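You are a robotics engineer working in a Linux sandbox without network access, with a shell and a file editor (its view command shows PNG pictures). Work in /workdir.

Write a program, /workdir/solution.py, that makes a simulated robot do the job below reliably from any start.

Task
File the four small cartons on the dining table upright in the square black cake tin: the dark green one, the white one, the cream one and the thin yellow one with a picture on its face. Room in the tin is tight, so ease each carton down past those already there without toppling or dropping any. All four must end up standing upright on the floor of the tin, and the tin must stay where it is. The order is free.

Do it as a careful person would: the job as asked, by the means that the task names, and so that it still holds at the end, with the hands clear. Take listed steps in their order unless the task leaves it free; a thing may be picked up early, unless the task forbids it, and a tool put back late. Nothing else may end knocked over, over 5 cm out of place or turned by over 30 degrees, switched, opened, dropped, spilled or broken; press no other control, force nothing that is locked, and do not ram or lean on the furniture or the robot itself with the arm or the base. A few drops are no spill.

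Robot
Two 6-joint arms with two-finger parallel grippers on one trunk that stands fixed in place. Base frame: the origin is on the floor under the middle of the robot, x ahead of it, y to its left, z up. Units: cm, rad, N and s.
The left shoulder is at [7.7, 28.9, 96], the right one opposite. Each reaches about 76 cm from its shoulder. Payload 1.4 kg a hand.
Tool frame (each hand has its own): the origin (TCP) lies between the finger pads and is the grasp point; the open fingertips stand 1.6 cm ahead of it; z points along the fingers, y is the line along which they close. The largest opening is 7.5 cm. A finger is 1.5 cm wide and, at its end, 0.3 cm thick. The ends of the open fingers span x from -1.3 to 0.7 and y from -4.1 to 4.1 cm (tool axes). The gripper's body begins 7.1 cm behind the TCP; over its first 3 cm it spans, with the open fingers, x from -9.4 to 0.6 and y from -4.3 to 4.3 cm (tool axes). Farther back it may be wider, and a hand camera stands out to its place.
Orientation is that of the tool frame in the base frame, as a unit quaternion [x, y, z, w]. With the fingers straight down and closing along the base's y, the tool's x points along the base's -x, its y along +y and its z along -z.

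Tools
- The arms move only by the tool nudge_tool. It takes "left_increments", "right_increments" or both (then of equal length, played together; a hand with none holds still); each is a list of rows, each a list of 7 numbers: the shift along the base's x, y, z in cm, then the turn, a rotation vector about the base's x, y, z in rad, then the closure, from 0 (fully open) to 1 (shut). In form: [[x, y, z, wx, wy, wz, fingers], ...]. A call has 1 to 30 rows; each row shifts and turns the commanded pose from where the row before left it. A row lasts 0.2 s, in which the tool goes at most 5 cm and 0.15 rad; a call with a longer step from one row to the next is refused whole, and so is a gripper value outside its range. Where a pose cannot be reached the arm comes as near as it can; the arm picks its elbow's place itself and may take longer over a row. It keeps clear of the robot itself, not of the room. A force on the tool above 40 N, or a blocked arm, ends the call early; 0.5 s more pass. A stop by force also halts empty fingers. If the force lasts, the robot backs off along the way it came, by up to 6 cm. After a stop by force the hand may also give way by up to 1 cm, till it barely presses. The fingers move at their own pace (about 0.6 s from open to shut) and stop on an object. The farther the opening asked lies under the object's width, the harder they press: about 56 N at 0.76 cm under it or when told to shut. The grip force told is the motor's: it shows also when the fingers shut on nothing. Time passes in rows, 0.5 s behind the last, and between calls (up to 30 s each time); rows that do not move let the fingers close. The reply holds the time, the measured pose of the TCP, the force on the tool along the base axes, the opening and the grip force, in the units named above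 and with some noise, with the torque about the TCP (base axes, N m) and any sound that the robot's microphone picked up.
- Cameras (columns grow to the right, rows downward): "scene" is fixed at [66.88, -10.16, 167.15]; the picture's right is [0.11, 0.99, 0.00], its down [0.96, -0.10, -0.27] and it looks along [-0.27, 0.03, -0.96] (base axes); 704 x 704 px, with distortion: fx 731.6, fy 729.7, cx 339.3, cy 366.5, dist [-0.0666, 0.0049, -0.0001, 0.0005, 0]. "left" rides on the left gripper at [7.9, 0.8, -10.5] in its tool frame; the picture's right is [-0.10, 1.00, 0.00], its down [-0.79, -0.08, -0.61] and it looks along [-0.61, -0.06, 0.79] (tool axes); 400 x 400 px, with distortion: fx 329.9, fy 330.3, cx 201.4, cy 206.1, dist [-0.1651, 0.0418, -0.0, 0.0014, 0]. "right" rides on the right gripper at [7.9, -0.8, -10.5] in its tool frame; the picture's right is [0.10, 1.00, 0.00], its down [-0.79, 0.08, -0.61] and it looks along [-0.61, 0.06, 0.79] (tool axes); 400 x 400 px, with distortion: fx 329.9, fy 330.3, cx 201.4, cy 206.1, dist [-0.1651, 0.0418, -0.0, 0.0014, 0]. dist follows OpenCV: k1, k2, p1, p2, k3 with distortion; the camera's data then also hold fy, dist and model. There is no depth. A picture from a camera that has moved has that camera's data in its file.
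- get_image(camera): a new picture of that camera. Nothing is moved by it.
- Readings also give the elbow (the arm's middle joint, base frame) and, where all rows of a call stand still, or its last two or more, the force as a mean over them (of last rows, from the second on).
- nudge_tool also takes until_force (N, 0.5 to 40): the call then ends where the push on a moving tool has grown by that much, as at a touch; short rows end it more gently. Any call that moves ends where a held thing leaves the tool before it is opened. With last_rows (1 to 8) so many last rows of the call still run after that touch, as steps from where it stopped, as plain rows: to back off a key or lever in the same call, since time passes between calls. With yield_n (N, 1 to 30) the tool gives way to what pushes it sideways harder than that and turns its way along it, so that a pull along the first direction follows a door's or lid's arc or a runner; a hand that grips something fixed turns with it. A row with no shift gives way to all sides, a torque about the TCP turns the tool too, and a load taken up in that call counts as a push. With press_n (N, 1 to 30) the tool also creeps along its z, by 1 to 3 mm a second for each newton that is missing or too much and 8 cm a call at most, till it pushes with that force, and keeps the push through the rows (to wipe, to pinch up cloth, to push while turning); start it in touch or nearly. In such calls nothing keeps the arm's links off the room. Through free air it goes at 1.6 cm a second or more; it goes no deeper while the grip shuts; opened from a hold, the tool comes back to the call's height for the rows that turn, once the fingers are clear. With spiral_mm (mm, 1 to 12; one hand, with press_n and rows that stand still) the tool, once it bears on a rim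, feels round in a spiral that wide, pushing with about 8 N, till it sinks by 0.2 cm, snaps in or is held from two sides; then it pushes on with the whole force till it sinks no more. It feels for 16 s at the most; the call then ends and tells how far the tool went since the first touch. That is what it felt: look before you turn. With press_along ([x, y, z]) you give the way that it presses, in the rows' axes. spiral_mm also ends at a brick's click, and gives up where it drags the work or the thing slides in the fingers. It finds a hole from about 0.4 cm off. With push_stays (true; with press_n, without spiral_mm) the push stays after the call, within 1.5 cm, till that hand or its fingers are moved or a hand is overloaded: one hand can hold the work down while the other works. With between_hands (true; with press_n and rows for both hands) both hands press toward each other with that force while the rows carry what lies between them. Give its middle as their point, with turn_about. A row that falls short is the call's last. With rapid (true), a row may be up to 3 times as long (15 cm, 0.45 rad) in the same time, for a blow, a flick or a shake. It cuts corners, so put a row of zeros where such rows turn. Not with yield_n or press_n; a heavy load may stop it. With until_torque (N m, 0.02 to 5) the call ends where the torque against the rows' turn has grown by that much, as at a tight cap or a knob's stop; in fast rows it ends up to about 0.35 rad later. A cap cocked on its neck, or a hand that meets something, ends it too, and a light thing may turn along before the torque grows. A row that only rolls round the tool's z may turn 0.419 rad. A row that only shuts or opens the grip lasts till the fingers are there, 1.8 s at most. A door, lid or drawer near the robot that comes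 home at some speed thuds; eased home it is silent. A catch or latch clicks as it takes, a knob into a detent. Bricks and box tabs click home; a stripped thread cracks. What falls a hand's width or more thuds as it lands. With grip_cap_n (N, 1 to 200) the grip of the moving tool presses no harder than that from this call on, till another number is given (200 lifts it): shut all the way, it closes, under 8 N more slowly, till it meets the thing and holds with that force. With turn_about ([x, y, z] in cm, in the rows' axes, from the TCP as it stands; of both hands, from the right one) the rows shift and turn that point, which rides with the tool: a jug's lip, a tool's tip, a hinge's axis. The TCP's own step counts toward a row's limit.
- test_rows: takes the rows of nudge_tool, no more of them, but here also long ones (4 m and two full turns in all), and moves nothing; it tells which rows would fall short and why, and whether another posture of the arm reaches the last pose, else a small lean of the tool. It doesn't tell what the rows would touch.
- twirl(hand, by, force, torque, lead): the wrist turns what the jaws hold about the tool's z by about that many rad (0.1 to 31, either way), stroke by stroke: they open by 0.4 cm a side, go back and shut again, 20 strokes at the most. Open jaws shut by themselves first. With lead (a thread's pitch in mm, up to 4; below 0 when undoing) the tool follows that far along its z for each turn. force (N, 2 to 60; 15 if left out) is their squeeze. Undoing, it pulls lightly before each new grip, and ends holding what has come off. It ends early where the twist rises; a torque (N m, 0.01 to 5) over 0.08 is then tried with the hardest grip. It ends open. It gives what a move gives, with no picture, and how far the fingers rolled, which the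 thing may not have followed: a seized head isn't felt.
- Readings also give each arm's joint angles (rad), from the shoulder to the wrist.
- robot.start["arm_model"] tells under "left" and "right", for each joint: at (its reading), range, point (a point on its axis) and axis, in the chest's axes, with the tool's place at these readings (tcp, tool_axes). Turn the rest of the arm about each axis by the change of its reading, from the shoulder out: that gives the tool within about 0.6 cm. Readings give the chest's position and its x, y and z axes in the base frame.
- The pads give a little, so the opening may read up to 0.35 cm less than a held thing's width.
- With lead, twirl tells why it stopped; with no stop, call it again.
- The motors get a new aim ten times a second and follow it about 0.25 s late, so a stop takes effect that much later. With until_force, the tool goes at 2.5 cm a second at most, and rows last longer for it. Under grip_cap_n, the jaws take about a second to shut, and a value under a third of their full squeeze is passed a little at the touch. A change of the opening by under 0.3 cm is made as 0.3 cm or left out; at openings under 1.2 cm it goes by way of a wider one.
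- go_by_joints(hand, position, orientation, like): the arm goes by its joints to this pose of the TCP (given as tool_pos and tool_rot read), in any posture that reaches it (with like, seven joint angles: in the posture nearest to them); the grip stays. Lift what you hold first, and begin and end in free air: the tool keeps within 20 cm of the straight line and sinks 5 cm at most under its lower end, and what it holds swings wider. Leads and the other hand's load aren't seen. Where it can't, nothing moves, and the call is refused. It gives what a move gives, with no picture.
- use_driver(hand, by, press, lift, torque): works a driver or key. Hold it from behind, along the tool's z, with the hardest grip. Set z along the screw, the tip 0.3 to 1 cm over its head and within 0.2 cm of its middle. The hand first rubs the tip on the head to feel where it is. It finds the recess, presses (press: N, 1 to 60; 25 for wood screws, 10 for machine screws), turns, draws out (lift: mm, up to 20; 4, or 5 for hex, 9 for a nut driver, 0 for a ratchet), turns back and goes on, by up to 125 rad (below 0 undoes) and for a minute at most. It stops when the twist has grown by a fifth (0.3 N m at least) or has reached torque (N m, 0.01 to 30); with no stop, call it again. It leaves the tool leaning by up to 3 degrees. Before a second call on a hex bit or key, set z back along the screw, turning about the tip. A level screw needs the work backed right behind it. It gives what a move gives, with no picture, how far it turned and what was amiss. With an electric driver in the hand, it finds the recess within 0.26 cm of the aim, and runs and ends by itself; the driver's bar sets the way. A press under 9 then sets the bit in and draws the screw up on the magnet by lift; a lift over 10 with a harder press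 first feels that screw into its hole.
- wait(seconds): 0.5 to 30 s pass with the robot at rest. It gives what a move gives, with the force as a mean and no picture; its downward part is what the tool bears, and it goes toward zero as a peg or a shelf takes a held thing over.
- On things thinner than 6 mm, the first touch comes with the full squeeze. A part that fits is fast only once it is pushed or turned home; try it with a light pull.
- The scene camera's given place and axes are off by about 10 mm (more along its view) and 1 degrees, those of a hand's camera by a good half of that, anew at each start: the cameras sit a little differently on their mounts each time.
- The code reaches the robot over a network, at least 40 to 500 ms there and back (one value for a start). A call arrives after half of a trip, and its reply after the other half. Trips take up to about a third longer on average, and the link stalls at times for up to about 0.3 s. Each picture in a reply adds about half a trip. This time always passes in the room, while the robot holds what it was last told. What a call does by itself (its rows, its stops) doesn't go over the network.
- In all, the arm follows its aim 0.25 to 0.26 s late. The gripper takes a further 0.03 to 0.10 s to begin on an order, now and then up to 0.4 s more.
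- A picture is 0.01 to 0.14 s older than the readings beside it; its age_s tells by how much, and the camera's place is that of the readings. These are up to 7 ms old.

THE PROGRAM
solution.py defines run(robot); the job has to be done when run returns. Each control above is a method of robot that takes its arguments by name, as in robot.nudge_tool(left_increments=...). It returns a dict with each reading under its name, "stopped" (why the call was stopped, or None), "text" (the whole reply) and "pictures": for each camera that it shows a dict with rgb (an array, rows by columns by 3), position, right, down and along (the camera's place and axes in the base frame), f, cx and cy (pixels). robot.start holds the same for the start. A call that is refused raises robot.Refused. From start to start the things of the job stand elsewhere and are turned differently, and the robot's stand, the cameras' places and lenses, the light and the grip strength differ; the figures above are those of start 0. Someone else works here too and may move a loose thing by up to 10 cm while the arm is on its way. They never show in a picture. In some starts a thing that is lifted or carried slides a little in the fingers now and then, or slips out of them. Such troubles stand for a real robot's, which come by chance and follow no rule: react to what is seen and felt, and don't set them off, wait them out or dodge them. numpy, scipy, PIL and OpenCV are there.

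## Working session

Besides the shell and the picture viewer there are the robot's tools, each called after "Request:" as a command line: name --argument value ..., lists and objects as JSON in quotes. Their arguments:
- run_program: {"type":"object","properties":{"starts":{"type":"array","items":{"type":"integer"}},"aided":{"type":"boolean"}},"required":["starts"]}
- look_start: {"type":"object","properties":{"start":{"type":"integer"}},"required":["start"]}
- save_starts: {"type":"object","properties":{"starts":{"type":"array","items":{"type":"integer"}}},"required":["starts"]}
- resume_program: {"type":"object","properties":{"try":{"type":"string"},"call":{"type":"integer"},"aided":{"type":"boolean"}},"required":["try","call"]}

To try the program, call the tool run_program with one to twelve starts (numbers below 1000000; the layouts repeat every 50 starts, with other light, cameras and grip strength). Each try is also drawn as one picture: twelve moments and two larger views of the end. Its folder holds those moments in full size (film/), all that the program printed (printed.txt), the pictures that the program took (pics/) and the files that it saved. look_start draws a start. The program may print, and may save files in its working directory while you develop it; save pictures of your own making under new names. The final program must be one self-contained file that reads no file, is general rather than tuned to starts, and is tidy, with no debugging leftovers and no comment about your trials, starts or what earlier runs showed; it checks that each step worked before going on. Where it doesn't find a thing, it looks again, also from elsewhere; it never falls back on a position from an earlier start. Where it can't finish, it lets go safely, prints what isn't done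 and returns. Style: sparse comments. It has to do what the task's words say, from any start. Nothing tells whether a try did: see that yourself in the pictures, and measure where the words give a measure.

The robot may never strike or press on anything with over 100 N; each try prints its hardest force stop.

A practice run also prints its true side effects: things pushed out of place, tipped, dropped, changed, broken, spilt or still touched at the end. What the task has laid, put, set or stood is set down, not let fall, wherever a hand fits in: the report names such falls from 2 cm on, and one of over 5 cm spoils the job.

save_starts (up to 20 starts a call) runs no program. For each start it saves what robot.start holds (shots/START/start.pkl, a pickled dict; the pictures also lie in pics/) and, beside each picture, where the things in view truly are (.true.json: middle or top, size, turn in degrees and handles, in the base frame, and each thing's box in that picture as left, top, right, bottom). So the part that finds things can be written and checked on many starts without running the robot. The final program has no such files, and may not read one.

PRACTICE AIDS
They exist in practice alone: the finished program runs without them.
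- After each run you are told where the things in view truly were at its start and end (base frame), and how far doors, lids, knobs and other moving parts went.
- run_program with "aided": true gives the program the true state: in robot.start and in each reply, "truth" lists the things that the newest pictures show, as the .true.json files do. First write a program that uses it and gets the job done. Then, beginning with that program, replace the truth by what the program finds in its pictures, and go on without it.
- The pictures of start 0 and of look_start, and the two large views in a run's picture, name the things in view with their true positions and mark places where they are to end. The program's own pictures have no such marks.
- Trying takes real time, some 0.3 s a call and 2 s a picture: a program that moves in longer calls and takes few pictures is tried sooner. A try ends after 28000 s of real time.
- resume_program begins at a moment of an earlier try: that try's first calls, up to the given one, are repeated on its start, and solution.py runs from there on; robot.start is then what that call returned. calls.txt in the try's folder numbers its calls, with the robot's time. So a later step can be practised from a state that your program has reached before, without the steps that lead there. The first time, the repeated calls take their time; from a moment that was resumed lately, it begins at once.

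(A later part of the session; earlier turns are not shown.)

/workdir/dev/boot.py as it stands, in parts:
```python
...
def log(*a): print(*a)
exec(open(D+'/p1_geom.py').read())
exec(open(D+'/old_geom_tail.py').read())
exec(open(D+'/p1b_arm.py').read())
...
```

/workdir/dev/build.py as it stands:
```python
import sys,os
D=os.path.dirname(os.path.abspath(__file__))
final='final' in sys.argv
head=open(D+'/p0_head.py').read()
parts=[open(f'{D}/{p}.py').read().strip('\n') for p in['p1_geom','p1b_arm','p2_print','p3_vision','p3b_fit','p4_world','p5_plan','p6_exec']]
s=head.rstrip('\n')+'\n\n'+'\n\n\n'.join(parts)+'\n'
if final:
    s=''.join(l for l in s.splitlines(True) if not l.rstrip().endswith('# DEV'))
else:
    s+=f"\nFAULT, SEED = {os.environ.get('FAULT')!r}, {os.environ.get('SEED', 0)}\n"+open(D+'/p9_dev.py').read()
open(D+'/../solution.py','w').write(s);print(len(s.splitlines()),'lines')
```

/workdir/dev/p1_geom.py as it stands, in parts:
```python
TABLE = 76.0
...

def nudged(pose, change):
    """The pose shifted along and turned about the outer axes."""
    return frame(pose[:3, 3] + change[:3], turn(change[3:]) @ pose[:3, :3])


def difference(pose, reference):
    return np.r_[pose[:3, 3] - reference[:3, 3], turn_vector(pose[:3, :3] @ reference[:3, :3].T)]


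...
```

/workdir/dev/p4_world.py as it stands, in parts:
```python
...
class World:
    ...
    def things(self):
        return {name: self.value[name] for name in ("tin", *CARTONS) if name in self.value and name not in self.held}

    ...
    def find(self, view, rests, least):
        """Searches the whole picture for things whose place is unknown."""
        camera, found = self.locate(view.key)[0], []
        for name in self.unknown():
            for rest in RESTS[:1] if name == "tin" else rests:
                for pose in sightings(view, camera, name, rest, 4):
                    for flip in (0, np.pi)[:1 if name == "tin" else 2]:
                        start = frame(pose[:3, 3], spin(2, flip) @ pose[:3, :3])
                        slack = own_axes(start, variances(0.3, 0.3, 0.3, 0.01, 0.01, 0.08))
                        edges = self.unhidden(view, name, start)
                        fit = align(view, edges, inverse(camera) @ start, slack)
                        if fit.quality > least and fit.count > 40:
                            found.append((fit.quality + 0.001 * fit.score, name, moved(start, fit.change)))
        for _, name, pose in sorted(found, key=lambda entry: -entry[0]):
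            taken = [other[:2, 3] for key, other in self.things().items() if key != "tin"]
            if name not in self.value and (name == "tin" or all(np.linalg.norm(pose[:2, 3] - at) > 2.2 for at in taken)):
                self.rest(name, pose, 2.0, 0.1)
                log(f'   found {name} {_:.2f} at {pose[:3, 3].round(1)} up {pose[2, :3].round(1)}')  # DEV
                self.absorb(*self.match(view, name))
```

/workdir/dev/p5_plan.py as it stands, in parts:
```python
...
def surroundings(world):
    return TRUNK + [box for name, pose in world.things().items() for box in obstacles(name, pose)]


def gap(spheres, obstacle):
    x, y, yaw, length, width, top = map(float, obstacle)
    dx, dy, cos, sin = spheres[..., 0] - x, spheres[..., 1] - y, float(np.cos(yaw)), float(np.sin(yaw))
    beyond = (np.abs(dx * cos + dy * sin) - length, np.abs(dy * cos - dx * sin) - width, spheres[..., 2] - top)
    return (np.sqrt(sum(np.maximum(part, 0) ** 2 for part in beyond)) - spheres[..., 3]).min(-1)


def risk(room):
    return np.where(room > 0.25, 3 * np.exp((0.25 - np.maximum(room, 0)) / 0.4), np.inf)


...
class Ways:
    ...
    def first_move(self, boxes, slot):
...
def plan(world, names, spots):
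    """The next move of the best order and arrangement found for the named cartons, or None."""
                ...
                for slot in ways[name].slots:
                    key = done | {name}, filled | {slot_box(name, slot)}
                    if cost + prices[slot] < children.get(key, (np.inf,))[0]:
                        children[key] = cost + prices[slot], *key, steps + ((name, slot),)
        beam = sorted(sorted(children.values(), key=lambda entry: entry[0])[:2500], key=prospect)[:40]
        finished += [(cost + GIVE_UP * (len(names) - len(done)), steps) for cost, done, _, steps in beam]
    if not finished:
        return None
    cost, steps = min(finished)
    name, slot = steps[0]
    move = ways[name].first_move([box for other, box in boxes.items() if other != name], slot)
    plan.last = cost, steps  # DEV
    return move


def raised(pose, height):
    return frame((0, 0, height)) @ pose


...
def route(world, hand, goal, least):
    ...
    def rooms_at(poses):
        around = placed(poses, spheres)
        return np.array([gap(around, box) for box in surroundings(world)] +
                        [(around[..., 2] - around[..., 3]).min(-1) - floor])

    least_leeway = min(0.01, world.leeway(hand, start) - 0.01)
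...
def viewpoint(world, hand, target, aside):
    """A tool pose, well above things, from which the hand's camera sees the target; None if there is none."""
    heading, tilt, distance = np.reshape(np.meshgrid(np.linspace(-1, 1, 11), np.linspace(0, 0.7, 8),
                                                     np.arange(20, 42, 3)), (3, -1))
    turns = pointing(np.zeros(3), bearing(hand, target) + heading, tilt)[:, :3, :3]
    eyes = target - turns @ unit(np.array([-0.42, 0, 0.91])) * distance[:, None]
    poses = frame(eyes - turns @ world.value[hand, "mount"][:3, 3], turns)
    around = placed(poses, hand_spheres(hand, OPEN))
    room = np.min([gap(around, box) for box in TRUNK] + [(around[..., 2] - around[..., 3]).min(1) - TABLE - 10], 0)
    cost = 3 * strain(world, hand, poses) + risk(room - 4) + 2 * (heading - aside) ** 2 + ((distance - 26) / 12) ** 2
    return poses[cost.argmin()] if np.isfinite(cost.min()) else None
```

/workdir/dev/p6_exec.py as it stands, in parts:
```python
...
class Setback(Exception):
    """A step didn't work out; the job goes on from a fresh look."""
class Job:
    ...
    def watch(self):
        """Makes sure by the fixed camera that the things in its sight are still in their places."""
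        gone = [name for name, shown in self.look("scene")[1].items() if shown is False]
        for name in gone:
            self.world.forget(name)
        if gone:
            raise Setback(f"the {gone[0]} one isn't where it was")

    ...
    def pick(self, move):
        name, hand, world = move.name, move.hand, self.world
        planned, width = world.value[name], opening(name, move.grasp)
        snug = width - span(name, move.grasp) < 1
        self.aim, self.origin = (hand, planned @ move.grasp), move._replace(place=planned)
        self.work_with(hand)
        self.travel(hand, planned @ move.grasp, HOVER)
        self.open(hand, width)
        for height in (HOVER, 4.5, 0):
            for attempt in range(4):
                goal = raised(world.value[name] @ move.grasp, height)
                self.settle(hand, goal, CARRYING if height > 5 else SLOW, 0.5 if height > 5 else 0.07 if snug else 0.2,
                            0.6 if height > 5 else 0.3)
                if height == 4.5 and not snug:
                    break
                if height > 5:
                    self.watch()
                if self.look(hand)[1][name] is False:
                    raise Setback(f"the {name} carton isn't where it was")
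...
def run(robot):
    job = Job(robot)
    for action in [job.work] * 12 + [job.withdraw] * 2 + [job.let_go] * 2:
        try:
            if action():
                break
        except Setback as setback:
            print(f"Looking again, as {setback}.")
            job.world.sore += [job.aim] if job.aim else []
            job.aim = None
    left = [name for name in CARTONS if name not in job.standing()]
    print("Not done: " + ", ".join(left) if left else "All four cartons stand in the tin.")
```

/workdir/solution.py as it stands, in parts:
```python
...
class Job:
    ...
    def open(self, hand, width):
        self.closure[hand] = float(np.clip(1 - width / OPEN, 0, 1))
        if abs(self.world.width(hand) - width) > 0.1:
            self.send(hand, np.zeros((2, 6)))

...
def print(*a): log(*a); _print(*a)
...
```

Request:
run_program --starts '[106,107,108,109,110,111,112]' --aided true

```text
start 106: the program ran to its end; ended at 273 s after 130 calls; force stops 0; side effects: none; picture: runs/017_start106/film.png
truly, at the start (base frame, cm): box of stock cubes middle [56.0, -15.6, 80.5], turned 138.0 degrees; cake tin1 top [68.5, -2.6, 76.4], turned -65.0 degrees; box of bay leaves middle [39.0, -4.4, 81.0], turned -120.0 degrees; box of dried yeast middle [64.4, -23.3, 80.7], turned -128.0 degrees; box of cake candles middle [38.5, 7.5, 81.0], turned 91.0 degrees; napkin middle [27.9, 28.3, 76.1], its own corners [[49.3, 30.9, 76.2], [27.1, 48.3, 76.4], [8.7, 26.3, 76.1], [30.7, 8.9, 76.1]], 100% lying open; square cake tin middle [68.5, -2.6, 78.2], turned -65.0 degrees; left dining table drawer middle [47.2, 27.1, 64.4], slid to 0.0 (shut 0.0, open 60.5); apple middle [57.4, 40.4, 79.1], turned 135.0 degrees
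truly, at the end (base frame, cm): box of stock cubes middle [71.2, -7.9, 80.9], turned -155.0 degrees; cake tin1 top [68.5, -2.6, 76.4], turned -65.0 degrees; box of bay leaves middle [64.9, -4.3, 81.4], turned -155.0 degrees; box of dried yeast middle [63.3, 1.6, 81.1], turned -155.0 degrees; box of cake candles middle [69.0, 2.0, 81.4], turned 115.0 degrees; napkin middle [27.9, 28.3, 76.1], its own corners [[49.3, 30.9, 76.2], [27.1, 48.3, 76.4], [8.7, 26.3, 76.1], [30.7, 8.9, 76.1]], 100% lying open
truly, parts that move: left dining table drawer slides from 0 (shut) to 605 (open) mm: 0 at the start, 0 to 0 on the way, 0 at the end
INJECTED SLIDE carry 4 white [-0.61  0.   -0.54] -2
All four cartons stand in the tin.

start 107: the program ran to its end; ended at 290 s after 137 calls; force stops 0; side effects: none; picture: runs/017_start107/film.png
truly, at the start (base frame, cm): box of stock cubes middle [53.7, -5.7, 80.5], turned -68.0 degrees; cake tin1 top [58.3, 14.8, 76.4], turned 23.0 degrees; box of bay leaves middle [43.1, -5.2, 81.0], turned 144.0 degrees; box of dried yeast middle [65.2, -13.2, 80.7], turned 46.0 degrees; box of cake candles middle [35.7, 5.3, 81.0], turned 26.0 degrees; napkin middle [31.5, 31.8, 76.1], its own corners [[52.8, 34.4, 76.2], [30.6, 51.8, 76.4], [12.2, 29.8, 76.1], [34.2, 12.4, 76.1]], 100% lying open; square cake tin middle [58.3, 14.8, 78.2], turned 23.0 degrees; left dining table drawer middle [50.7, 30.7, 64.4], slid to 0.0 (shut 0.0, open 60.5); apple middle [60.9, 43.9, 79.1], turned 135.0 degrees
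truly, at the end (base frame, cm): box of stock cubes middle [60.4, 20.0, 80.9], turned -67.0 degrees; cake tin1 top [58.3, 14.8, 76.4], turned 23.0 degrees; box of bay leaves middle [54.8, 13.4, 81.4], turned 113.0 degrees; box of dried yeast middle [60.6, 9.7, 81.1], turned 23.0 degrees; box of cake candles middle [51.7, 19.4, 81.4], turned 23.0 degrees; napkin middle [31.5, 31.8, 76.1], its own corners [[52.8, 34.4, 76.2], [30.6, 51.8, 76.4], [12.2, 29.8, 76.1], [34.2, 12.4, 76.1]], 100% lying open; apple middle [60.9, 43.9, 79.1], turned 135.0 degrees
truly, parts that move: left dining table drawer slides from 0 (shut) to 605 (open) mm: 0 at the start, 0 to 0 on the way, 0 at the end
INJECTED MOVE of yellow (next yellow) by [-1.67 -1.8   0.  ]
Looking again, as the yellow carton isn't where it was.
All four cartons stand in the tin.

start 108: the program ran to its end; ended at 249 s after 127 calls; force stops 0; side effects: none; picture: runs/017_start108/film.png
truly, at the start (base frame, cm): box of stock cubes middle [49.5, -9.5, 80.5], turned -152.0 degrees; cake tin1 top [67.7, 7.8, 76.4], turned 138.0 degrees; box of bay leaves middle [47.7, 2.1, 81.0], turned 124.0 degrees; box of dried yeast middle [69.8, -20.6, 80.7], turned 115.0 degrees; box of cake candles middle [39.4, 15.9, 81.0], turned -9.0 degrees; napkin middle [27.9, 35.3, 76.1], its own corners [[49.3, 38.0, 76.2], [27.1, 55.4, 76.4], [8.7, 33.4, 76.1], [30.7, 16.0, 76.1]], 100% lying open; left dining table drawer middle [47.2, 34.2, 64.4], slid to 0.0 (shut 0.0, open 60.5); square cake tin middle [67.7, 7.8, 78.2], turned 138.0 degrees
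truly, at the end (base frame, cm): box of stock cubes middle [68.2, 2.4, 80.9], turned -131.0 degrees; cake tin1 top [67.7, 7.8, 76.4], turned 138.0 degrees; box of bay leaves middle [64.7, 10.9, 81.4], turned 138.0 degrees; box of dried yeast middle [60.9, 6.1, 81.1], turned 138.0 degrees; box of cake candles middle [71.0, 11.1, 81.4], turned -42.0 degrees; napkin middle [27.9, 35.3, 76.1], its own corners [[49.3, 38.0, 76.2], [27.1, 55.4, 76.4], [8.7, 33.4, 76.1], [30.7, 16.0, 76.1]], 100% lying open
truly, parts that move: left dining table drawer slides from 0 (shut) to 605 (open) mm: 0 at the start, 0 to 0 on the way, 0 at the end; right dining table drawer slides from 0 (shut) to 605 (open) mm: 0 at the start, 0 to 0 on the way, 0 at the end
INJECTED SLIDE carry 4 cream [-0.83  0.   -0.54] 14
All four cartons stand in the tin.

start 109: the program ran to its end; ended at 266 s after 128 calls; force stops 0; side effects: none; picture: runs/017_start109/film.png
truly, at the start (base frame, cm): box of stock cubes middle [45.5, -14.8, 80.5], turned -36.0 degrees; cake tin1 top [56.9, 11.7, 76.4], turned 135.0 degrees; box of bay leaves middle [41.7, 1.3, 81.0], turned -171.0 degrees; box of dried yeast middle [57.3, -7.8, 80.7], turned 31.0 degrees; box of cake candles middle [24.7, 7.0, 81.0], turned -134.0 degrees; square cake tin middle [56.9, 11.7, 78.2], turned 135.0 degrees; napkin middle [20.9, 35.3, 76.1], its own corners [[42.2, 38.0, 76.2], [20.0, 55.4, 76.4], [1.6, 33.4, 76.1], [23.6, 16.0, 76.1]], 100% lying open; apple middle [50.3, 47.5, 79.1], turned 135.0 degrees; apple middle [61.0, 46.5, 79.2], turned 136.0 degrees
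truly, at the end (base frame, cm): box of stock cubes middle [61.3, 7.6, 80.9], turned 45.0 degrees; cake tin1 top [56.9, 11.7, 76.4], turned 135.0 degrees; box of bay leaves middle [56.7, 17.7, 81.4], turned 135.0 degrees; box of dried yeast middle [50.2, 13.1, 81.1], turned 45.0 degrees; box of cake candles middle [54.0, 8.7, 81.4], turned -45.0 degrees; napkin middle [20.9, 35.3, 76.1], its own corners [[42.2, 38.0, 76.2], [20.0, 55.4, 76.4], [1.6, 33.4, 76.1], [23.6, 16.0, 76.1]], 100% lying open; apple middle [50.3, 47.5, 79.1], turned 135.0 degrees
truly, parts that move: right dining table drawer slides from 0 (shut) to 605 (open) mm: 0 at the start, 0 to 0 on the way, 0 at the end
INJECTED TIN MOVE carry 1 [ 3.15 -1.18  0.  ]
Looking again, as the tin one isn't where it was.
All four cartons stand in the tin.

start 110: the program ran to its end; ended at 288 s after 142 calls; force stops 0; side effects: none; picture: runs/017_start110/film.png
truly, at the start (base frame, cm): box of stock cubes middle [45.6, -13.5, 80.5], turned 59.0 degrees; cake tin1 top [56.9, 7.2, 76.4], turned 85.0 degrees; box of bay leaves middle [41.7, -5.5, 81.0], turned 17.0 degrees; box of dried yeast middle [62.9, -20.6, 80.7], turned -20.0 degrees; box of cake candles middle [31.2, 0.9, 81.0], turned 134.0 degrees; napkin middle [27.9, 28.3, 76.1], its own corners [[49.3, 30.9, 76.2], [27.1, 48.3, 76.4], [8.7, 26.3, 76.1], [30.7, 8.9, 76.1]], 100% lying open; square cake tin middle [56.9, 7.2, 78.2], turned 85.0 degrees; apple middle [57.4, 40.4, 79.1], turned 135.0 degrees
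truly, at the end (base frame, cm): box of stock cubes middle [52.6, 3.9, 80.9], turned -5.0 degrees; cake tin1 top [56.9, 7.2, 76.4], turned 85.0 degrees; box of bay leaves middle [61.7, 3.0, 81.4], turned -5.0 degrees; box of dried yeast middle [53.5, 11.9, 81.1], turned -5.0 degrees; box of cake candles middle [62.3, 11.1, 81.4], turned 175.0 degrees; napkin middle [27.9, 28.3, 76.1], its own corners [[49.3, 30.9, 76.2], [27.1, 48.3, 76.4], [8.7, 26.3, 76.1], [30.7, 8.9, 76.1]], 100% lying open; apple middle [57.4, 40.4, 79.1], turned 135.0 degrees
truly, parts that move: left dining table drawer slides from 0 (shut) to 605 (open) mm: 0 at the start, 0 to 0 on the way, 0 at the end
INJECTED MOVE of green (next green) by [-2.7  -2.69  0.  ]
Looking again, as the green one isn't where it was.
All four cartons stand in the tin.

start 111: the program ran to its end; ended at 320 s after 150 calls; force stops 0; side effects: none; picture: runs/017_start111/film.png
truly, at the start (base frame, cm): box of stock cubes middle [58.5, -14.8, 80.5], turned 102.0 degrees; cake tin1 top [49.9, 11.2, 76.4], turned -39.0 degrees; box of bay leaves middle [45.6, -6.2, 81.0], turned 141.0 degrees; box of dried yeast middle [65.4, -12.5, 80.7], turned 137.0 degrees; box of cake candles middle [39.8, 2.1, 81.0], turned -24.0 degrees; napkin middle [27.9, 28.3, 76.1], its own corners [[49.3, 30.9, 76.2], [27.1, 48.3, 76.4], [8.7, 26.3, 76.1], [30.7, 8.9, 76.1]], 100% lying open; square cake tin middle [49.9, 11.2, 78.2], turned -39.0 degrees; left dining table drawer middle [47.2, 27.1, 64.4], slid to 0.0 (shut 0.0, open 60.5); apple middle [57.4, 40.4, 79.1], turned 135.0 degrees
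truly, at the end (base frame, cm): box of stock cubes middle [50.9, 5.9, 80.9], turned 141.0 degrees; cake tin1 top [49.9, 11.2, 76.4], turned -39.0 degrees; box of bay leaves middle [56.0, 11.7, 81.4], turned 141.0 degrees; box of dried yeast middle [49.6, 16.8, 81.1], turned 141.0 degrees; box of cake candles middle [44.1, 10.6, 81.4], turned 51.0 degrees; napkin middle [27.9, 28.3, 76.1], its own corners [[49.3, 30.9, 76.2], [27.1, 48.3, 76.4], [8.7, 26.3, 76.1], [30.7, 8.9, 76.1]], 100% lying open; apple middle [57.4, 40.4, 79.1], turned 135.0 degrees; apple middle [68.1, 39.4, 79.2], turned 136.0 degrees
truly, parts that move: left dining table drawer slides from 0 (shut) to 605 (open) mm: 0 at the start, 0 to 0 on the way, 0 at the end; right dining table drawer slides from 0 (shut) to 605 (open) mm: 0 at the start, 0 to 0 on the way, 0 at the end
INJECTED MOVE of cream (next cream) by [-6.91 -1.37  0.  ]
Looking again, as the cream one isn't where it was.
All four cartons stand in the tin.

start 112: the program ran to its end; ended at 317 s after 145 calls; force stops 0; side effects: none; picture: runs/017_start112/film.png
truly, at the start (base frame, cm): box of stock cubes middle [41.9, -12.7, 80.5], turned -9.0 degrees; cake tin1 top [61.0, -5.2, 76.4], turned -128.0 degrees; box of bay leaves middle [37.1, 1.6, 81.0], turned -49.0 degrees; box of dried yeast middle [50.3, -22.1, 80.7], turned -10.0 degrees; box of cake candles middle [25.5, 0.0, 81.0], turned -120.0 degrees; napkin middle [20.9, 28.3, 76.1], its own corners [[42.2, 30.9, 76.2], [20.0, 48.3, 76.4], [1.6, 26.3, 76.1], [23.6, 8.9, 76.1]], 100% lying open; square cake tin middle [61.0, -5.2, 78.2], turned -128.0 degrees
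truly, at the end (base frame, cm): box of stock cubes middle [59.5, -1.6, 80.9], turned -38.0 degrees; cake tin1 top [61.0, -5.2, 76.4], turned -129.0 degrees; box of bay leaves middle [55.4, -6.4, 81.4], turned -128.0 degrees; box of dried yeast middle [64.3, -7.9, 81.1], turned 51.0 degrees; box of cake candles middle [65.3, -0.3, 81.4], turned -38.0 degrees; apple middle [50.3, 40.4, 79.1], turned 135.0 degrees; napkin middle [20.9, 28.3, 76.1], its own corners [[42.2, 30.9, 76.2], [20.0, 48.3, 76.4], [1.6, 26.3, 76.1], [23.6, 8.9, 76.1]], 100% lying open; apple middle [61.0, 39.4, 79.2], turned 136.0 degrees
truly, parts that move: right dining table drawer slides from 0 (shut) to 605 (open) mm: 0 at the start, 0 to 0 on the way, 0 at the end
INJECTED MOVE of green (next green) by [-2.17 -3.    0.  ]
Looking again, as the green one isn't where it was.
All four cartons stand in the tin.
```

```bash
cd /workdir/runs; for s in 106 108 109 107; do echo == $s; sed -n '/INJ/,$p' 017_start$s/log.txt | cut -c1-200 | head -26; done
```

```text
== 106
INJECTED SLIDE carry 4 white [-0.61  0.   -0.54] -2
  look scene #30 t=239 c87/215(0.0,0) g82/202(0.0,0) y84/123(0.0,0) t89/291(0.0,0)
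   loose white [-0.09  0.03 -0.84 -0.   -0.02  0.  ] q 0.59 -> 0.71
   loose white [-0.27 -0.03 -0.17  0.01 -0.08 -0.  ] q 0.73 -> 0.82
  look right #31 t=239 w82/172(0.0,0) a90/204(0.0,0) c92/79(0.0,0) g89/66(0.0,0) y89/50(0.0,0)
     true: werr [ 0.1  0.1 -0.1] yaw -1 tilt 1
   in hand [-0.18  0.01  0.44  0.22  4.2  -0.08] w 3.4
   settle 2 [ 0.02  0.04  0.   -0.03 -0.05 -0.2 ]
   settle 2 [-0.16  0.02  0.    0.21  0.05 -0.04]
  look right #32 t=249 w93/119(0.0,0) a63/505(0.3,1) c80/140(0.1,0) g78/128(0.0,0) t53/229(0.0,0)
     true: werr [ 0.2  0.1 -0.1] yaw -1 tilt 4
   in hand [-0.2   0.01  0.44  0.22  3.97 -0.08] w 3.4
   settle 1 [-0.11  0.1   0.    0.25  0.    0.26]
   down 0.07 F [-9.0, -2.9, 1.3]
   release at [-4.2   0.01  0.14] lean [-0.79 -0.03] F [-5.2, -1.8, 2.8]
  look right #33 t=260 f61/118(0.0,0) a78/698(0.1,0) c81/187(0.0,0) g83/150(0.0,0) w93/127(0.1,1) y40/45(0.0,0) t75/186(0.0,0)
   route right up 2.3 to [ 30.   -44.   102.85] (+0.8)
  look scene #34 t=272 c87/215(0.0,0) w84/182(0.0,0) g85/235(0.0,0) t85/424(0.0,0) y85/123(0.0,0)
All four cartons stand in the tin.
== 108
INJECTED SLIDE carry 4 cream [-0.83  0.   -0.54] 14
  look scene #31 t=220 g85/142(0.0,0) y83/190(0.0,0) t57/242(0.0,0)
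   loose cream [-0.   -0.94 -0.86 -0.23  0.   -0.  ] q 0.15 -> 0.68
  look right #32 t=220 c69/292(0.0,0) a0/11(0.0,0)
     true: cerr [-0.1  0.4  0.2] yaw 1 tilt 2
   in hand [-0.05 -0.    0.05  0.21  1.16 -0.21] w 6.88
   settle 2 [-0.11 -0.15  0.   -0.76  1.   -0.15]
   settle 2 [-0.05  0.07  0.02  0.38 -0.19 -0.13]
  look right #33 t=228 c80/181(0.1,1) a59/457(0.2,1) g68/275(0.0,0) t49/167(0.0,0)
     true: cerr [0.1 0.1 0.1] yaw -0 tilt 2
   in hand [-0.1  -0.    0.09  0.22  0.53 -0.22] w 6.88
   settle 1 [-0.09 -0.11  0.   -0.12  0.1  -0.21]
   down 0.04 F [-5.2, -3.3, 1.9]
   release at [-5.79  3.99  0.02] lean [-0.01 -0.52] F [-6.2, -4.0, 2.3]
  look right #34 t=237 f69/122(0.0,0) a67/611(0.1,0) g70/296(0.0,0) c75/159(0.1,0) t70/111(0.0,0)
   route right up 3.3 to [ 30.  -44.  103.1] (+1.1)
  look scene #35 t=249 y80/226(0.0,0) g86/157(0.0,0) c82/176(0.0,0) w82/165(0.0,0) t65/356(0.0,0)
All four cartons stand in the tin.
== 109
INJECTED TIN MOVE carry 1 [ 3.15 -1.18  0.  ]
  look scene #7 t=55 g96/124(0.0,0) c83/136(0.0,0) y94/91(0.0,0) t2/146(0.1,0)!
     true: gerr [-10.7   3.1  -0. ] yaw -16 tilt 0 cerr [-8.4  0.3  0.1] yaw -16 tilt 0 yerr [-5.7  9.8  0. ] yaw -16 tilt 0
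Looking again, as the tin one isn't where it was.
  look scene #8 t=55 c83/136(0.0,0) y94/91(0.0,0) g96/104(0.0,0)
   found tin 0.96 at [56.3 11.  76.1] up [-0.  0.  1.]
MOVE white left tilt 50 span 3.5 to [3.83 4.5  5.4 ] cost 3.6
   route left up 0.0 to [55.81 17.01 92.63] (+8.8)
  look scene #9 t=61 c82/136(0.0,0) y93/91(0.0,0) g96/104(0.0,0) t84/200(0.0,0)
  look left #10 t=61 w88/163(0.1,0) a67/273(0.1,1) c71/107(0.0,0) t61/167(0.1,0)
     true: werr [ 0.  0. -0.] yaw 0 tilt 2
   in hand [-0.04  0.01  0.06 -0.01  0.13 -0.02] w 3.4
   settle 1 [-0.12 -0.08  0.   -0.1   0.05 -0.03]
   settle 2 [-0.02 -0.06  0.   -0.04 -0.36 -0.06]
  look left #11 t=67 w89/159(0.0,0) a73/219(0.3,0) c87/86(0.1,0) t63/132(0.0,0)
     true: werr [ 0.1 -0.1 -0.1] yaw -1 tilt 0
   in hand [-0.06  0.01  0.07 -0.02 -0.09 -0.02] w 3.4
   settle 1 [-0.05  0.07  0.    0.16 -0.07 -0.01]
   down -0.05 F [-0.7, 0.7, 2.0]
   release at [ 4.08  4.32 -0.07] lean [-0.21 -0.46] F [-0.3, 0.3, 3.5]
  look left #12 t=77 f66/126(0.0,0) a70/394(0.2,0) w81/133(0.3,0) c67/79(0.1,0) t63/174(0.0,0)
MOVE green right tilt 60 span 3.5 to [ 0.   -5.75  4.9 ] cost 3.1
   route left up 6.8 to [ 30.    44.   103.01] (+1.0)
   route right up 1.5 to [39.67 -2.81 94.62] (+0.0)
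  look right #13 t=93 f84/126(0.0,0) a82/677(2.3,3) c73/147(0.0,0) w87/47(0.1,0) t84/317(0.0,0) g89/181(0.0,0)
   route right up 0.0 to [ 43.31 -10.52  94.61] (+0.0)
== 107
INJECTED MOVE of yellow (next yellow) by [-1.67 -1.8   0.  ]
MOVE yellow left tilt 50 span 2.0 to [ 4.5  -2.17  5.4 ] cost 3.9
   route right up 0.0 to [ 30.   -44.   103.27] (+1.3)
   route left up 0.0 to [33.92  2.93 93.19] (+9.4)
   settle 1 [ 0.11 -0.25  0.41 -0.56 -0.26  0.29]
  look scene #6 t=61 g89/149(0.0,0) t88/429(0.0,0) c67/147(0.0,0) w88/142(0.0,0)
  look left #7 t=61 f73/136(0.0,0) a56/436(0.3,0) y-15/86(0.0,0)! t74/259(0.1,1) w94/43(0.0,0)
     true: yerr [-1.6 -2.   0. ] yaw 9 tilt 0
Looking again, as the yellow carton isn't where it was.
   route left up 2.2 to [ 30.    44.   103.28] (+1.3)
   loose yellow [ 2.36  0.54  0.   -0.   -0.   -0.14] q -0.07 -> 0.80
  look scene #8 t=70 y80/245(0.0,0) g89/149(0.0,0) t89/429(0.0,0) c68/147(0.0,0) w88/142(0.0,0)
MOVE cream right tilt 60 span 3.0 to [ 0.   -6.    5.15] cost 4.1
   route right up 0.0 to [46.79 -0.67 93.46] (+0.0)
  look right #9 t=78 f77/114(0.0,0) a79/851(1.1,3) g86/343(0.1,0) c67/146(0.0,0) t74/283(0.1,0) w92/72(0.0,0)
   route right up 0.0 to [ 51.98 -11.11  93.46] (+0.0)
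  look right #10 t=81 f78/114(0.0,0) a80/983(0.1,1) g87/407(0.0,0) c72/189(0.0,0) t73/280(0.0,0) w90/110(0.0,0)
MOVE cream right tilt 60 span 3.0 to [ 0.   -6.    5.15] cost 4.1
   route right up 0.0 to [ 65.23 -13.76  95.57] (+12.3)
   settle 1 [ 0.21 -0.03  0.4   0.27 -0.5   0.13]
  look scene #11 t=90 y80/245(0.0,0) t88/429(0.0,0) w88/142(0.0,0) g92/132(0.0,0)
  look right #12 t=90 f62/117(0.0,0) a85/166(0.3,1) c83/90(0.1,0) t91/67(0.0,0)
   off 7.5 [0.13 0.25 0.06]
   settle 1 [-0.    0.19  0.    0.15  0.2  -0.05]
   settle 1 [ 0.15  0.1   0.02  0.13  0.32 -0.17]
  look right #13 t=96 f64/117(0.0,0) a86/196(0.2,0) c84/174(0.1,0)
```

```bash
cd /workdir/dev; python3 - <<'E'
s=open('p1_geom.py').read()
a=s.index('def nudged');b=s.index('def difference')
nud=s[a:b]
s=s[:a]+s[b:]
open('p1_geom.py','w').write(s)
t=open('old_geom_tail.py').read()
open('old_geom_tail.py','w').write(t+'\n'+nud)
E
python3 build.py final; awk 'length>120{print FILENAME": "FNR": "$0}' ../solution.py; python3 -m pyflakes ../solution.py 2>&1 | head; python3 -m pycodestyle --max-line-length=120 ../solution.py 2>&1 | head -20
python3 - <<'E'
import ast,re,collections
src=open('/workdir/solution.py').read();t=ast.parse(src)
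names=collections.Counter(re.findall(r'[A-Za-z_]\w*',src))
defs=[n.name for n in ast.walk(t) if isinstance(n,(ast.FunctionDef,ast.ClassDef))]+[x.id for n in t.body if isinstance(n,ast.Assign) for tg in n.targets for x in ast.walk(tg) if isinstance(x,ast.Name)]
print([d for d in defs if names[d]<2])
attrs=collections.Counter(n.attr for n in ast.walk(t) if isinstance(n,ast.Attribute) and isinstance(n.ctx,ast.Load))
print([n.attr for n in ast.walk(t) if isinstance(n,ast.Attribute) and isinstance(n.ctx,ast.Store) and not attrs[n.attr]])
for f in ast.walk(t):
    if isinstance(f,ast.FunctionDef):
        st={x.id for x in ast.walk(f) if isinstance(x,ast.Name) and isinstance(x.ctx,ast.Store)}|{a.arg for a in f.args.args}
        ld={x.id for x in ast.walk(f) if isinstance(x,ast.Name) and isinstance(x.ctx,ast.Load)}
        if st-ld-{'_','self'}: print(f.name,st-ld)
E
```

```text
1388 lines
../solution.py: 757:             if name not in self.value and (name == "tin" or all(np.linalg.norm(pose[:2, 3] - at) > 2.2 for at in taken)):
../solution.py: 789:     return np.concatenate([centres, np.broadcast_to(spheres[..., 3:], centres.shape[:-1] + (1,))], -1).astype(np.float32)
../solution.py: 875:             cost += risk((around[..., 2] - around[..., 3]).min(-1) - TABLE + 0.2) + np.where(tools[:, 2, 2] > 0, np.inf, 0)
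python3.13: No module named pyflakes
python3.13: No module named pycodestyle
[]
[]
pick {'attempt'}
```

```bash
cd /workdir/dev; python3 - <<'E'
def sub(f,a,b):
    s=open(f).read(); assert s.count(a)==1,(f,a,s.count(a)); open(f,'w').write(s.replace(a,b))
sub('p4_world.py','''            taken = [other[:2, 3] for key, other in self.things().items() if key != "tin"]
            if name not in self.value and (name == "tin" or all(np.linalg.norm(pose[:2, 3] - at) > 2.2 for at in taken)):
''','''            taken = [other[:2, 3] for key, other in self.things().items() if "tin" not in (key, name)]
            if name not in self.value and all(np.linalg.norm(pose[:2, 3] - at) > 2.2 for at in taken):
''')
sub('p5_plan.py','''    return np.concatenate([centres, np.broadcast_to(spheres[..., 3:], centres.shape[:-1] + (1,))], -1).astype(np.float32)
''','''    radii = np.broadcast_to(spheres[..., 3:], centres.shape[:-1] + (1,))
    return np.concatenate([centres, radii], -1).astype(np.float32)
''')
sub('p5_plan.py','''            cost += risk((around[..., 2] - around[..., 3]).min(-1) - TABLE + 0.2) + np.where(tools[:, 2, 2] > 0, np.inf, 0)
''','''            cost += risk(lowest(around) - TABLE + 0.2) + np.where(tools[:, 2, 2] > 0, np.inf, 0)
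''')
sub('p5_plan.py','''def risk(room):''','''def lowest(spheres):
    return (spheres[..., 2] - spheres[..., 3]).min(-1)


def risk(room):''')
sub('p5_plan.py','''        return np.array([gap(around, box) for box in surroundings(world)] +
                        [(around[..., 2] - around[..., 3]).min(-1) - floor])
''','''        return np.array([gap(around, box) for box in surroundings(world)] + [lowest(around) - floor])
''')
sub('p5_plan.py','''[(around[..., 2] - around[..., 3]).min(1) - TABLE - 10], 0)''','''[lowest(around) - TABLE - 10], 0)''')
sub('p5_plan.py','''    cost, steps = min(finished)
    name, slot = steps[0]
    move = ways[name].first_move([box for other, box in boxes.items() if other != name], slot)
    plan.last = cost, steps  # DEV
    return move
''','''    plan.last = min(finished)  # DEV
    name, slot = min(finished)[1][0]
    return ways[name].first_move([box for other, box in boxes.items() if other != name], slot)
''')
sub('p6_exec.py','''            raise Setback(f"the {gone[0]} one isn't where it was")''','''            raise Setback("not all is where it was: " + ", ".join(gone))''')
sub('p6_exec.py','''            for attempt in range(4):
                goal = raised(world.value[name] @ move.grasp, height)''','''            for _ in range(4):
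                goal = raised(world.value[name] @ move.grasp, height)''')
sub('p6_exec.py','''        except Setback as setback:
            print(f"Looking again, as {setback}.")
''','''        except Exception as setback:  # whatever went wrong, no hand may be left holding on
            print(f"Looking again: {setback}.")
            if not isinstance(setback, Setback): print(traceback.format_exc())  # DEV
''')
E
python3 build.py; export OMP_NUM_THREADS=1 OPENBLAS_NUM_THREADS=1; timeout 500 python3 t_plan.py | cut -c1-100 | awk '{printf "%s;", $0} NR%2==0{print ""}'
```

```text
1519 lines
 0   3.5 tin [59. -3.] wL50 yL40 cR30 gR50; 1   3.0 tin [54.  8.] yL30 wL40 gR40 cR40;
 2   3.4 tin [60.  5.] gL60 yL40 cR50 wL40; 3   6.0 tin [64.  5.] gR60 yL50 cR50 wL40;
 4  10.3 tin [58.  6.] wL40 gR50 yL30 cR40W; 5   2.7 tin [55. 16.] yL40 wL40 gR50 cL40;
 6   6.9 tin [68. -3.] gR60 yL70 cR60 wR50; 7   3.5 tin [58. 15.] gL40 yL30 wL50 cR60;
 8  12.3 tin [68.  8.] yL60 gR60 wL50 cR60W; 9   2.7 tin [57. 12.] wL50 gL40 cR50 yL30;
10   3.4 tin [57.  7.] yL40 wL50 gR60 cR50;11  12.7 tin [50. 11.] wL30 gR40W cL70 yL20;
12   3.7 tin [61. -5.] yL60 cR50 gL50 wR40;13   2.7 tin [52.  7.] yL40 wL30 gR40 cR40;
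14   4.3 tin [63.  0.] gL50 yL40 cR60 wL50;15   5.4 tin [61.  9.] wL50 yL50 cR70 gR50;
16  10.0 tin [56.  4.] cR40W yL30 wL50 gL40;17   3.0 tin [49. 14.] yL20 gR40 wL30 cR50;
18  11.8 tin [62.  1.] yL60 wR50 gR60 cR60W;19   2.9 tin [54.  4.] yL30 gL30 cR40 wL30;
20   3.4 tin [60. -6.] cR50 yR40 wL50 gR40;21   4.8 tin [63.  2.] wL60 yL60 gR40 cR50;
22   3.3 tin [58.  2.] cR50 gL50 wL30 yR40;23   8.1 tin [71. -3.] yR60 gR60 cR60 wR50;
24   2.9 tin [54.  7.] yL20 cR50 wL30 gL30;25   4.2 tin [62. 10.] wL60 yL40 gL40 cR60;
26   3.3 tin [59. 15.] wL50 yL30 gR60 cR60;27   5.2 tin [62.  5.] cR70 wL50 gR50 yR50;
28   2.1 tin [47.  9.] yL30 wL30 gR40 cR30;29   8.6 tin [68.  3.] yL70 cR60 gR60 wR50;
30  10.2 tin [58.  1.] yL50 gR60 wL30 cR50W;31   5.6 tin [65.  7.] yL60 wL50 gL50 cR50;
32   4.9 tin [61.  3.] gL50 yR60 cR70 wL40;33   6.1 tin [68. -3.] cR60 wL60 yL70 gL50;
34   9.8 tin [57.  2.] wL50 gL40 cR40W yL30;35  10.9 tin [60. 10.] yL50 wL40 cR50 gR60W;
36   3.6 tin [58.  6.] yL50 wL40 gL40 cR40;37  10.0 tin [56.  7.] yL50 wL40 gR50 cR60W;
38   2.8 tin [57. 12.] wL50 yL30 gR50 cR50;39   5.5 tin [63.  2.] gL50 cR40 yL40 wR60;
```

Request:
run_program --starts '[113,114,115,116,117,118,119,120]'

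```text
start 113: the program ran to its end; ended at 246 s after 121 calls; force stops 0; side effects: none; picture: runs/018_start113/film.png
truly, at the start (base frame, cm): box of stock cubes middle [59.6, -11.4, 80.5], turned 162.0 degrees; cake tin1 top [51.5, 6.9, 76.4], turned 140.0 degrees; box of bay leaves middle [35.9, -4.2, 81.0], turned -83.0 degrees; box of dried yeast middle [53.0, -19.1, 80.7], turned -86.0 degrees; box of cake candles middle [36.1, 17.0, 81.0], turned 81.0 degrees; napkin middle [24.4, 31.8, 76.1], its own corners [[45.8, 34.4, 76.2], [23.6, 51.8, 76.4], [5.2, 29.8, 76.1], [27.2, 12.4, 76.1]], 100% lying open; square cake tin middle [51.5, 6.9, 78.2], turned 140.0 degrees; left dining table drawer middle [43.7, 30.7, 64.4], slid to 0.0 (shut 0.0, open 60.5); apple middle [53.9, 43.9, 79.1], turned 135.0 degrees
truly, at the end (base frame, cm): box of stock cubes middle [52.4, 1.5, 80.9], turned -129.0 degrees; cake tin1 top [51.5, 6.9, 76.4], turned 140.0 degrees; box of bay leaves middle [50.6, 12.7, 81.4], turned -39.0 degrees; box of dried yeast middle [46.0, 6.6, 81.1], turned -129.0 degrees; box of cake candles middle [58.1, 7.3, 81.4], turned 141.0 degrees; napkin middle [24.4, 31.8, 76.1], its own corners [[45.8, 34.4, 76.2], [23.6, 51.8, 76.4], [5.2, 29.8, 76.1], [27.2, 12.4, 76.1]], 100% lying open; apple middle [53.9, 43.9, 79.1], turned 135.0 degrees
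truly, parts that move: left dining table drawer slides from 0 (shut) to 605 (open) mm: 0 at the start, 0 to 0 on the way, 0 at the end; right dining table drawer slides from 0 (shut) to 605 (open) mm: 0 at the start, 0 to 0 on the way, 0 at the end
All four cartons stand in the tin.

start 114: the program ran to its end; ended at 284 s after 127 calls; force stops 0; side effects: none; picture: runs/018_start114/film.png
truly, at the start (base frame, cm): box of stock cubes middle [51.8, -17.3, 80.5], turned -69.0 degrees; cake tin1 top [62.6, 0.3, 76.4], turned -114.0 degrees; box of bay leaves middle [38.8, -2.9, 81.0], turned 10.0 degrees; box of dried yeast middle [62.2, -28.1, 80.7], turned 11.0 degrees; box of cake candles middle [36.9, 7.1, 81.0], turned -164.0 degrees; napkin middle [24.4, 31.8, 76.1], its own corners [[45.8, 34.4, 76.2], [23.6, 51.8, 76.4], [5.2, 29.8, 76.1], [27.2, 12.4, 76.1]], 100% lying open; square cake tin middle [62.6, 0.3, 78.2], turned -114.0 degrees; left dining table drawer middle [43.7, 30.7, 64.4], slid to 0.0 (shut 0.0, open 60.5)
truly, at the end (base frame, cm): box of stock cubes middle [68.4, 2.5, 80.9], turned -24.0 degrees; cake tin1 top [62.7, 0.3, 76.4], turned -114.0 degrees; box of bay leaves middle [57.4, -1.6, 81.4], turned -24.0 degrees; box of dried yeast middle [63.2, -4.1, 81.1], turned 66.0 degrees; box of cake candles middle [60.6, 6.2, 81.4], turned 155.0 degrees; napkin middle [24.4, 31.8, 76.1], its own corners [[45.8, 34.4, 76.2], [23.6, 51.8, 76.4], [5.2, 29.8, 76.1], [27.2, 12.4, 76.1]], 100% lying open
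truly, parts that move: left dining table drawer slides from 0 (shut) to 605 (open) mm: 0 at the start, 0 to 0 on the way, 0 at the end; right dining table drawer slides from 0 (shut) to 605 (open) mm: 0 at the start, 0 to 0 on the way, 0 at the end
All four cartons stand in the tin.

start 115: the program ran to its end; ended at 261 s after 125 calls; force stops 0; side effects: none; picture: runs/018_start115/film.png
truly, at the start (base frame, cm): box of stock cubes middle [57.0, -10.6, 80.5], turned -146.0 degrees; cake tin1 top [61.2, 8.7, 76.4], turned 33.0 degrees; box of bay leaves middle [46.2, -6.5, 81.0], turned 72.0 degrees; box of dried yeast middle [74.5, -17.8, 80.7], turned -138.0 degrees; box of cake candles middle [36.6, 6.5, 81.0], turned 119.0 degrees; napkin middle [31.5, 31.8, 76.1], its own corners [[52.8, 34.4, 76.2], [30.6, 51.8, 76.4], [12.2, 29.8, 76.1], [34.2, 12.4, 76.1]], 100% lying open; square cake tin middle [61.2, 8.7, 78.2], turned 33.0 degrees
truly, at the end (base frame, cm): box of stock cubes middle [58.0, 7.0, 80.9], turned -147.0 degrees; cake tin1 top [61.2, 8.7, 76.4], turned 33.0 degrees; box of bay leaves middle [64.9, 10.8, 81.4], turned 122.0 degrees; box of dried yeast middle [64.8, 4.0, 81.1], turned -147.0 degrees; box of cake candles middle [58.1, 14.3, 81.4], turned -147.0 degrees; napkin middle [31.5, 31.8, 76.1], its own corners [[52.8, 34.4, 76.2], [30.6, 51.8, 76.4], [12.2, 29.8, 76.1], [34.2, 12.4, 76.1]], 100% lying open; apple middle [60.9, 43.9, 79.1], turned 135.0 degrees
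truly, parts that move: left dining table drawer slides from 0 (shut) to 605 (open) mm: 0 at the start, 0 to 0 on the way, 0 at the end; right dining table drawer slides from 0 (shut) to 605 (open) mm: 0 at the start, 0 to 0 on the way, 0 at the end
All four cartons stand in the tin.

start 116: the program ran to its end; ended at 297 s after 143 calls; force stops 0; side effects: none; picture: runs/018_start116/film.png
truly, at the start (base frame, cm): box of stock cubes middle [42.1, -4.5, 80.5], turned -149.0 degrees; cake tin1 top [56.0, 4.2, 76.4], turned 44.0 degrees; box of bay leaves middle [33.9, 2.5, 81.0], turned -47.0 degrees; box of dried yeast middle [61.4, -11.7, 80.7], turned -88.0 degrees; box of cake candles middle [24.3, 8.6, 81.0], turned -154.0 degrees; napkin middle [20.9, 35.3, 76.1], its own corners [[42.2, 38.0, 76.2], [20.0, 55.4, 76.4], [1.6, 33.4, 76.1], [23.6, 16.0, 76.1]], 100% lying open; square cake tin middle [56.0, 4.2, 78.2], turned 44.0 degrees; left dining table drawer middle [40.1, 34.2, 64.4], slid to 0.0 (shut 0.0, open 60.5); apple middle [50.3, 47.5, 79.1], turned 135.0 degrees
truly, at the end (base frame, cm): box of stock cubes middle [55.8, 8.4, 80.9], turned 134.0 degrees; cake tin1 top [56.0, 4.2, 76.4], turned 44.0 degrees; box of bay leaves middle [62.1, 3.6, 81.4], turned -46.0 degrees; box of dried yeast middle [56.1, -1.2, 81.1], turned -46.0 degrees; box of cake candles middle [48.2, 2.8, 81.4], turned -46.0 degrees; napkin middle [20.9, 35.3, 76.1], its own corners [[42.2, 38.0, 76.2], [20.0, 55.4, 76.4], [1.6, 33.4, 76.1], [23.6, 16.0, 76.1]], 100% lying open
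truly, parts that move: left dining table drawer slides from 0 (shut) to 605 (open) mm: 0 at the start, 0 to 0 on the way, 0 at the end
Looking again: the yellow carton isn't where it was.
All four cartons stand in the tin.

start 117: the program ran to its end; ended at 228 s after 124 calls; force stops 0; side effects: none; picture: runs/018_start117/film.png
truly, at the start (base frame, cm): box of stock cubes middle [44.8, -8.3, 80.5], turned -136.0 degrees; cake tin1 top [48.6, 14.4, 76.4], turned 133.0 degrees; box of bay leaves middle [41.8, -0.8, 81.0], turned 52.0 degrees; box of dried yeast middle [66.3, -19.8, 80.7], turned 45.0 degrees; box of cake candles middle [30.3, 0.8, 81.0], turned -16.0 degrees; napkin middle [24.4, 31.8, 76.1], its own corners [[45.8, 34.4, 76.2], [23.6, 51.8, 76.4], [5.2, 29.8, 76.1], [27.2, 12.4, 76.1]], 100% lying open; square cake tin middle [48.6, 14.4, 78.2], turned 133.0 degrees
truly, at the end (base frame, cm): box of stock cubes middle [48.2, 8.9, 80.9], turned -137.0 degrees; cake tin1 top [48.6, 14.4, 76.4], turned 133.0 degrees; box of bay leaves middle [54.5, 13.8, 81.4], turned 133.0 degrees; box of dried yeast middle [43.0, 14.7, 81.1], turned 43.0 degrees; box of cake candles middle [48.9, 20.5, 81.4], turned -47.0 degrees; napkin middle [24.4, 31.8, 76.1], its own corners [[45.8, 34.4, 76.2], [23.6, 51.8, 76.4], [5.2, 29.8, 76.1], [27.2, 12.4, 76.1]], 100% lying open; apple middle [53.9, 43.9, 79.1], turned 135.0 degrees; apple middle [64.5, 42.9, 79.2], turned 136.0 degrees; square cake tin middle [48.6, 14.4, 78.2], turned 133.0 degrees
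truly, parts that move: left dining table drawer slides from 0 (shut) to 605 (open) mm: 0 at the start, 0 to 0 on the way, 0 at the end
All four cartons stand in the tin.

start 118: the program ran to its end; ended at 238 s after 125 calls; force stops 0; side effects: none; picture: runs/018_start118/film.png
truly, at the start (base frame, cm): box of stock cubes middle [52.2, -14.3, 80.5], turned -47.0 degrees; cake tin1 top [62.5, 0.6, 76.4], turned -41.0 degrees; box of bay leaves middle [44.7, -11.2, 81.0], turned 57.0 degrees; box of dried yeast middle [69.2, -14.1, 80.7], turned 78.0 degrees; box of cake candles middle [43.1, 4.8, 81.0], turned -161.0 degrees; napkin middle [27.9, 28.3, 76.1], its own corners [[49.3, 30.9, 76.2], [27.1, 48.3, 76.4], [8.7, 26.3, 76.1], [30.7, 8.9, 76.1]], 100% lying open; square cake tin middle [62.5, 0.6, 78.2], turned -41.0 degrees; apple middle [57.4, 40.4, 79.1], turned 135.0 degrees
truly, at the end (base frame, cm): box of stock cubes middle [65.8, -2.0, 80.9], turned 49.0 degrees; cake tin1 top [62.5, 0.6, 76.4], turned -41.0 degrees; box of bay leaves middle [58.5, 4.7, 81.4], turned 49.0 degrees; box of dried yeast middle [55.9, -1.5, 81.1], turned 139.0 degrees; box of cake candles middle [67.1, 5.7, 81.4], turned 139.0 degrees; napkin middle [27.9, 28.3, 76.1], its own corners [[49.3, 30.9, 76.2], [27.1, 48.3, 76.4], [8.7, 26.3, 76.1], [30.7, 8.9, 76.1]], 100% lying open; apple middle [57.4, 40.4, 79.1], turned 135.0 degrees
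truly, parts that move: right dining table drawer slides from 0 (shut) to 605 (open) mm: 0 at the start, 0 to 0 on the way, 0 at the end
All four cartons stand in the tin.

start 119: the program ran to its end; ended at 242 s after 119 calls; force stops 0; side effects: none; picture: runs/018_start119/film.png
truly, at the start (base frame, cm): box of stock cubes middle [38.0, -6.9, 80.5], turned -125.0 degrees; cake tin1 top [53.9, 4.2, 76.4], turned 46.0 degrees; box of bay leaves middle [29.3, 11.7, 81.0], turned -37.0 degrees; box of dried yeast middle [46.7, -18.2, 80.7], turned 129.0 degrees; box of cake candles middle [31.0, -3.4, 81.0], turned 10.0 degrees; napkin middle [17.3, 31.8, 76.1], its own corners [[38.7, 34.4, 76.2], [16.5, 51.8, 76.4], [-1.9, 29.8, 76.1], [20.1, 12.4, 76.1]], 100% lying open; square cake tin middle [53.9, 4.2, 78.2], turned 46.0 degrees; apple middle [46.8, 43.9, 79.1], turned 135.0 degrees; apple middle [57.5, 42.9, 79.2], turned 136.0 degrees
truly, at the end (base frame, cm): box of stock cubes middle [56.6, 7.1, 80.9], turned -44.0 degrees; cake tin1 top [53.9, 4.2, 76.4], turned 46.0 degrees; box of bay leaves middle [51.3, 1.6, 81.4], turned -44.0 degrees; box of dried yeast middle [55.5, -2.7, 81.1], turned -134.0 degrees; box of cake candles middle [49.5, 9.0, 81.4], turned 46.0 degrees; napkin middle [17.3, 31.8, 76.1], its own corners [[38.7, 34.4, 76.2], [16.5, 51.8, 76.4], [-1.9, 29.8, 76.1], [20.1, 12.4, 76.1]], 100% lying open
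truly, parts that move: right dining table drawer slides from 0 (shut) to 605 (open) mm: 0 at the start, 0 to 0 on the way, 0 at the end
All four cartons stand in the tin.

start 120: the program ran to its end; ended at 262 s after 122 calls; force stops 0; side effects: none; picture: runs/018_start120/film.png
truly, at the start (base frame, cm): box of stock cubes middle [42.8, -15.9, 80.5], turned -49.0 degrees; cake tin1 top [60.5, -5.9, 76.4], turned 139.0 degrees; box of bay leaves middle [36.6, -9.3, 81.0], turned 103.0 degrees; box of dried yeast middle [54.7, -25.7, 80.7], turned -18.0 degrees; box of cake candles middle [32.0, 11.7, 81.0], turned -82.0 degrees; napkin middle [20.9, 28.3, 76.1], its own corners [[42.2, 30.9, 76.2], [20.0, 48.3, 76.4], [1.6, 26.3, 76.1], [23.6, 8.9, 76.1]], 100% lying open; square cake tin middle [60.5, -5.9, 78.2], turned 139.0 degrees; left dining table drawer middle [40.1, 27.1, 64.4], slid to 0.0 (shut 0.0, open 60.5)
truly, at the end (base frame, cm): box of stock cubes middle [55.3, -6.4, 80.9], turned 49.0 degrees; cake tin1 top [60.5, -5.9, 76.4], turned 139.0 degrees; box of bay leaves middle [59.9, -0.1, 81.4], turned 139.0 degrees; box of dried yeast middle [66.3, -5.4, 81.1], turned 49.0 degrees; box of cake candles middle [61.2, -12.5, 81.4], turned -131.0 degrees; apple middle [50.3, 40.4, 79.1], turned 135.0 degrees; napkin middle [20.9, 28.3, 76.1], its own corners [[42.2, 30.9, 76.2], [20.0, 48.3, 76.4], [1.6, 26.3, 76.1], [23.6, 8.9, 76.1]], 100% lying open
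truly, parts that move: left dining table drawer slides from 0 (shut) to 605 (open) mm: 0 at the start, 0 to 0 on the way, 0 at the end; right dining table drawer slides from 0 (shut) to 605 (open) mm: 0 at the start, 0 to 0 on the way, 0 at the end
All four cartons stand in the tin.
```

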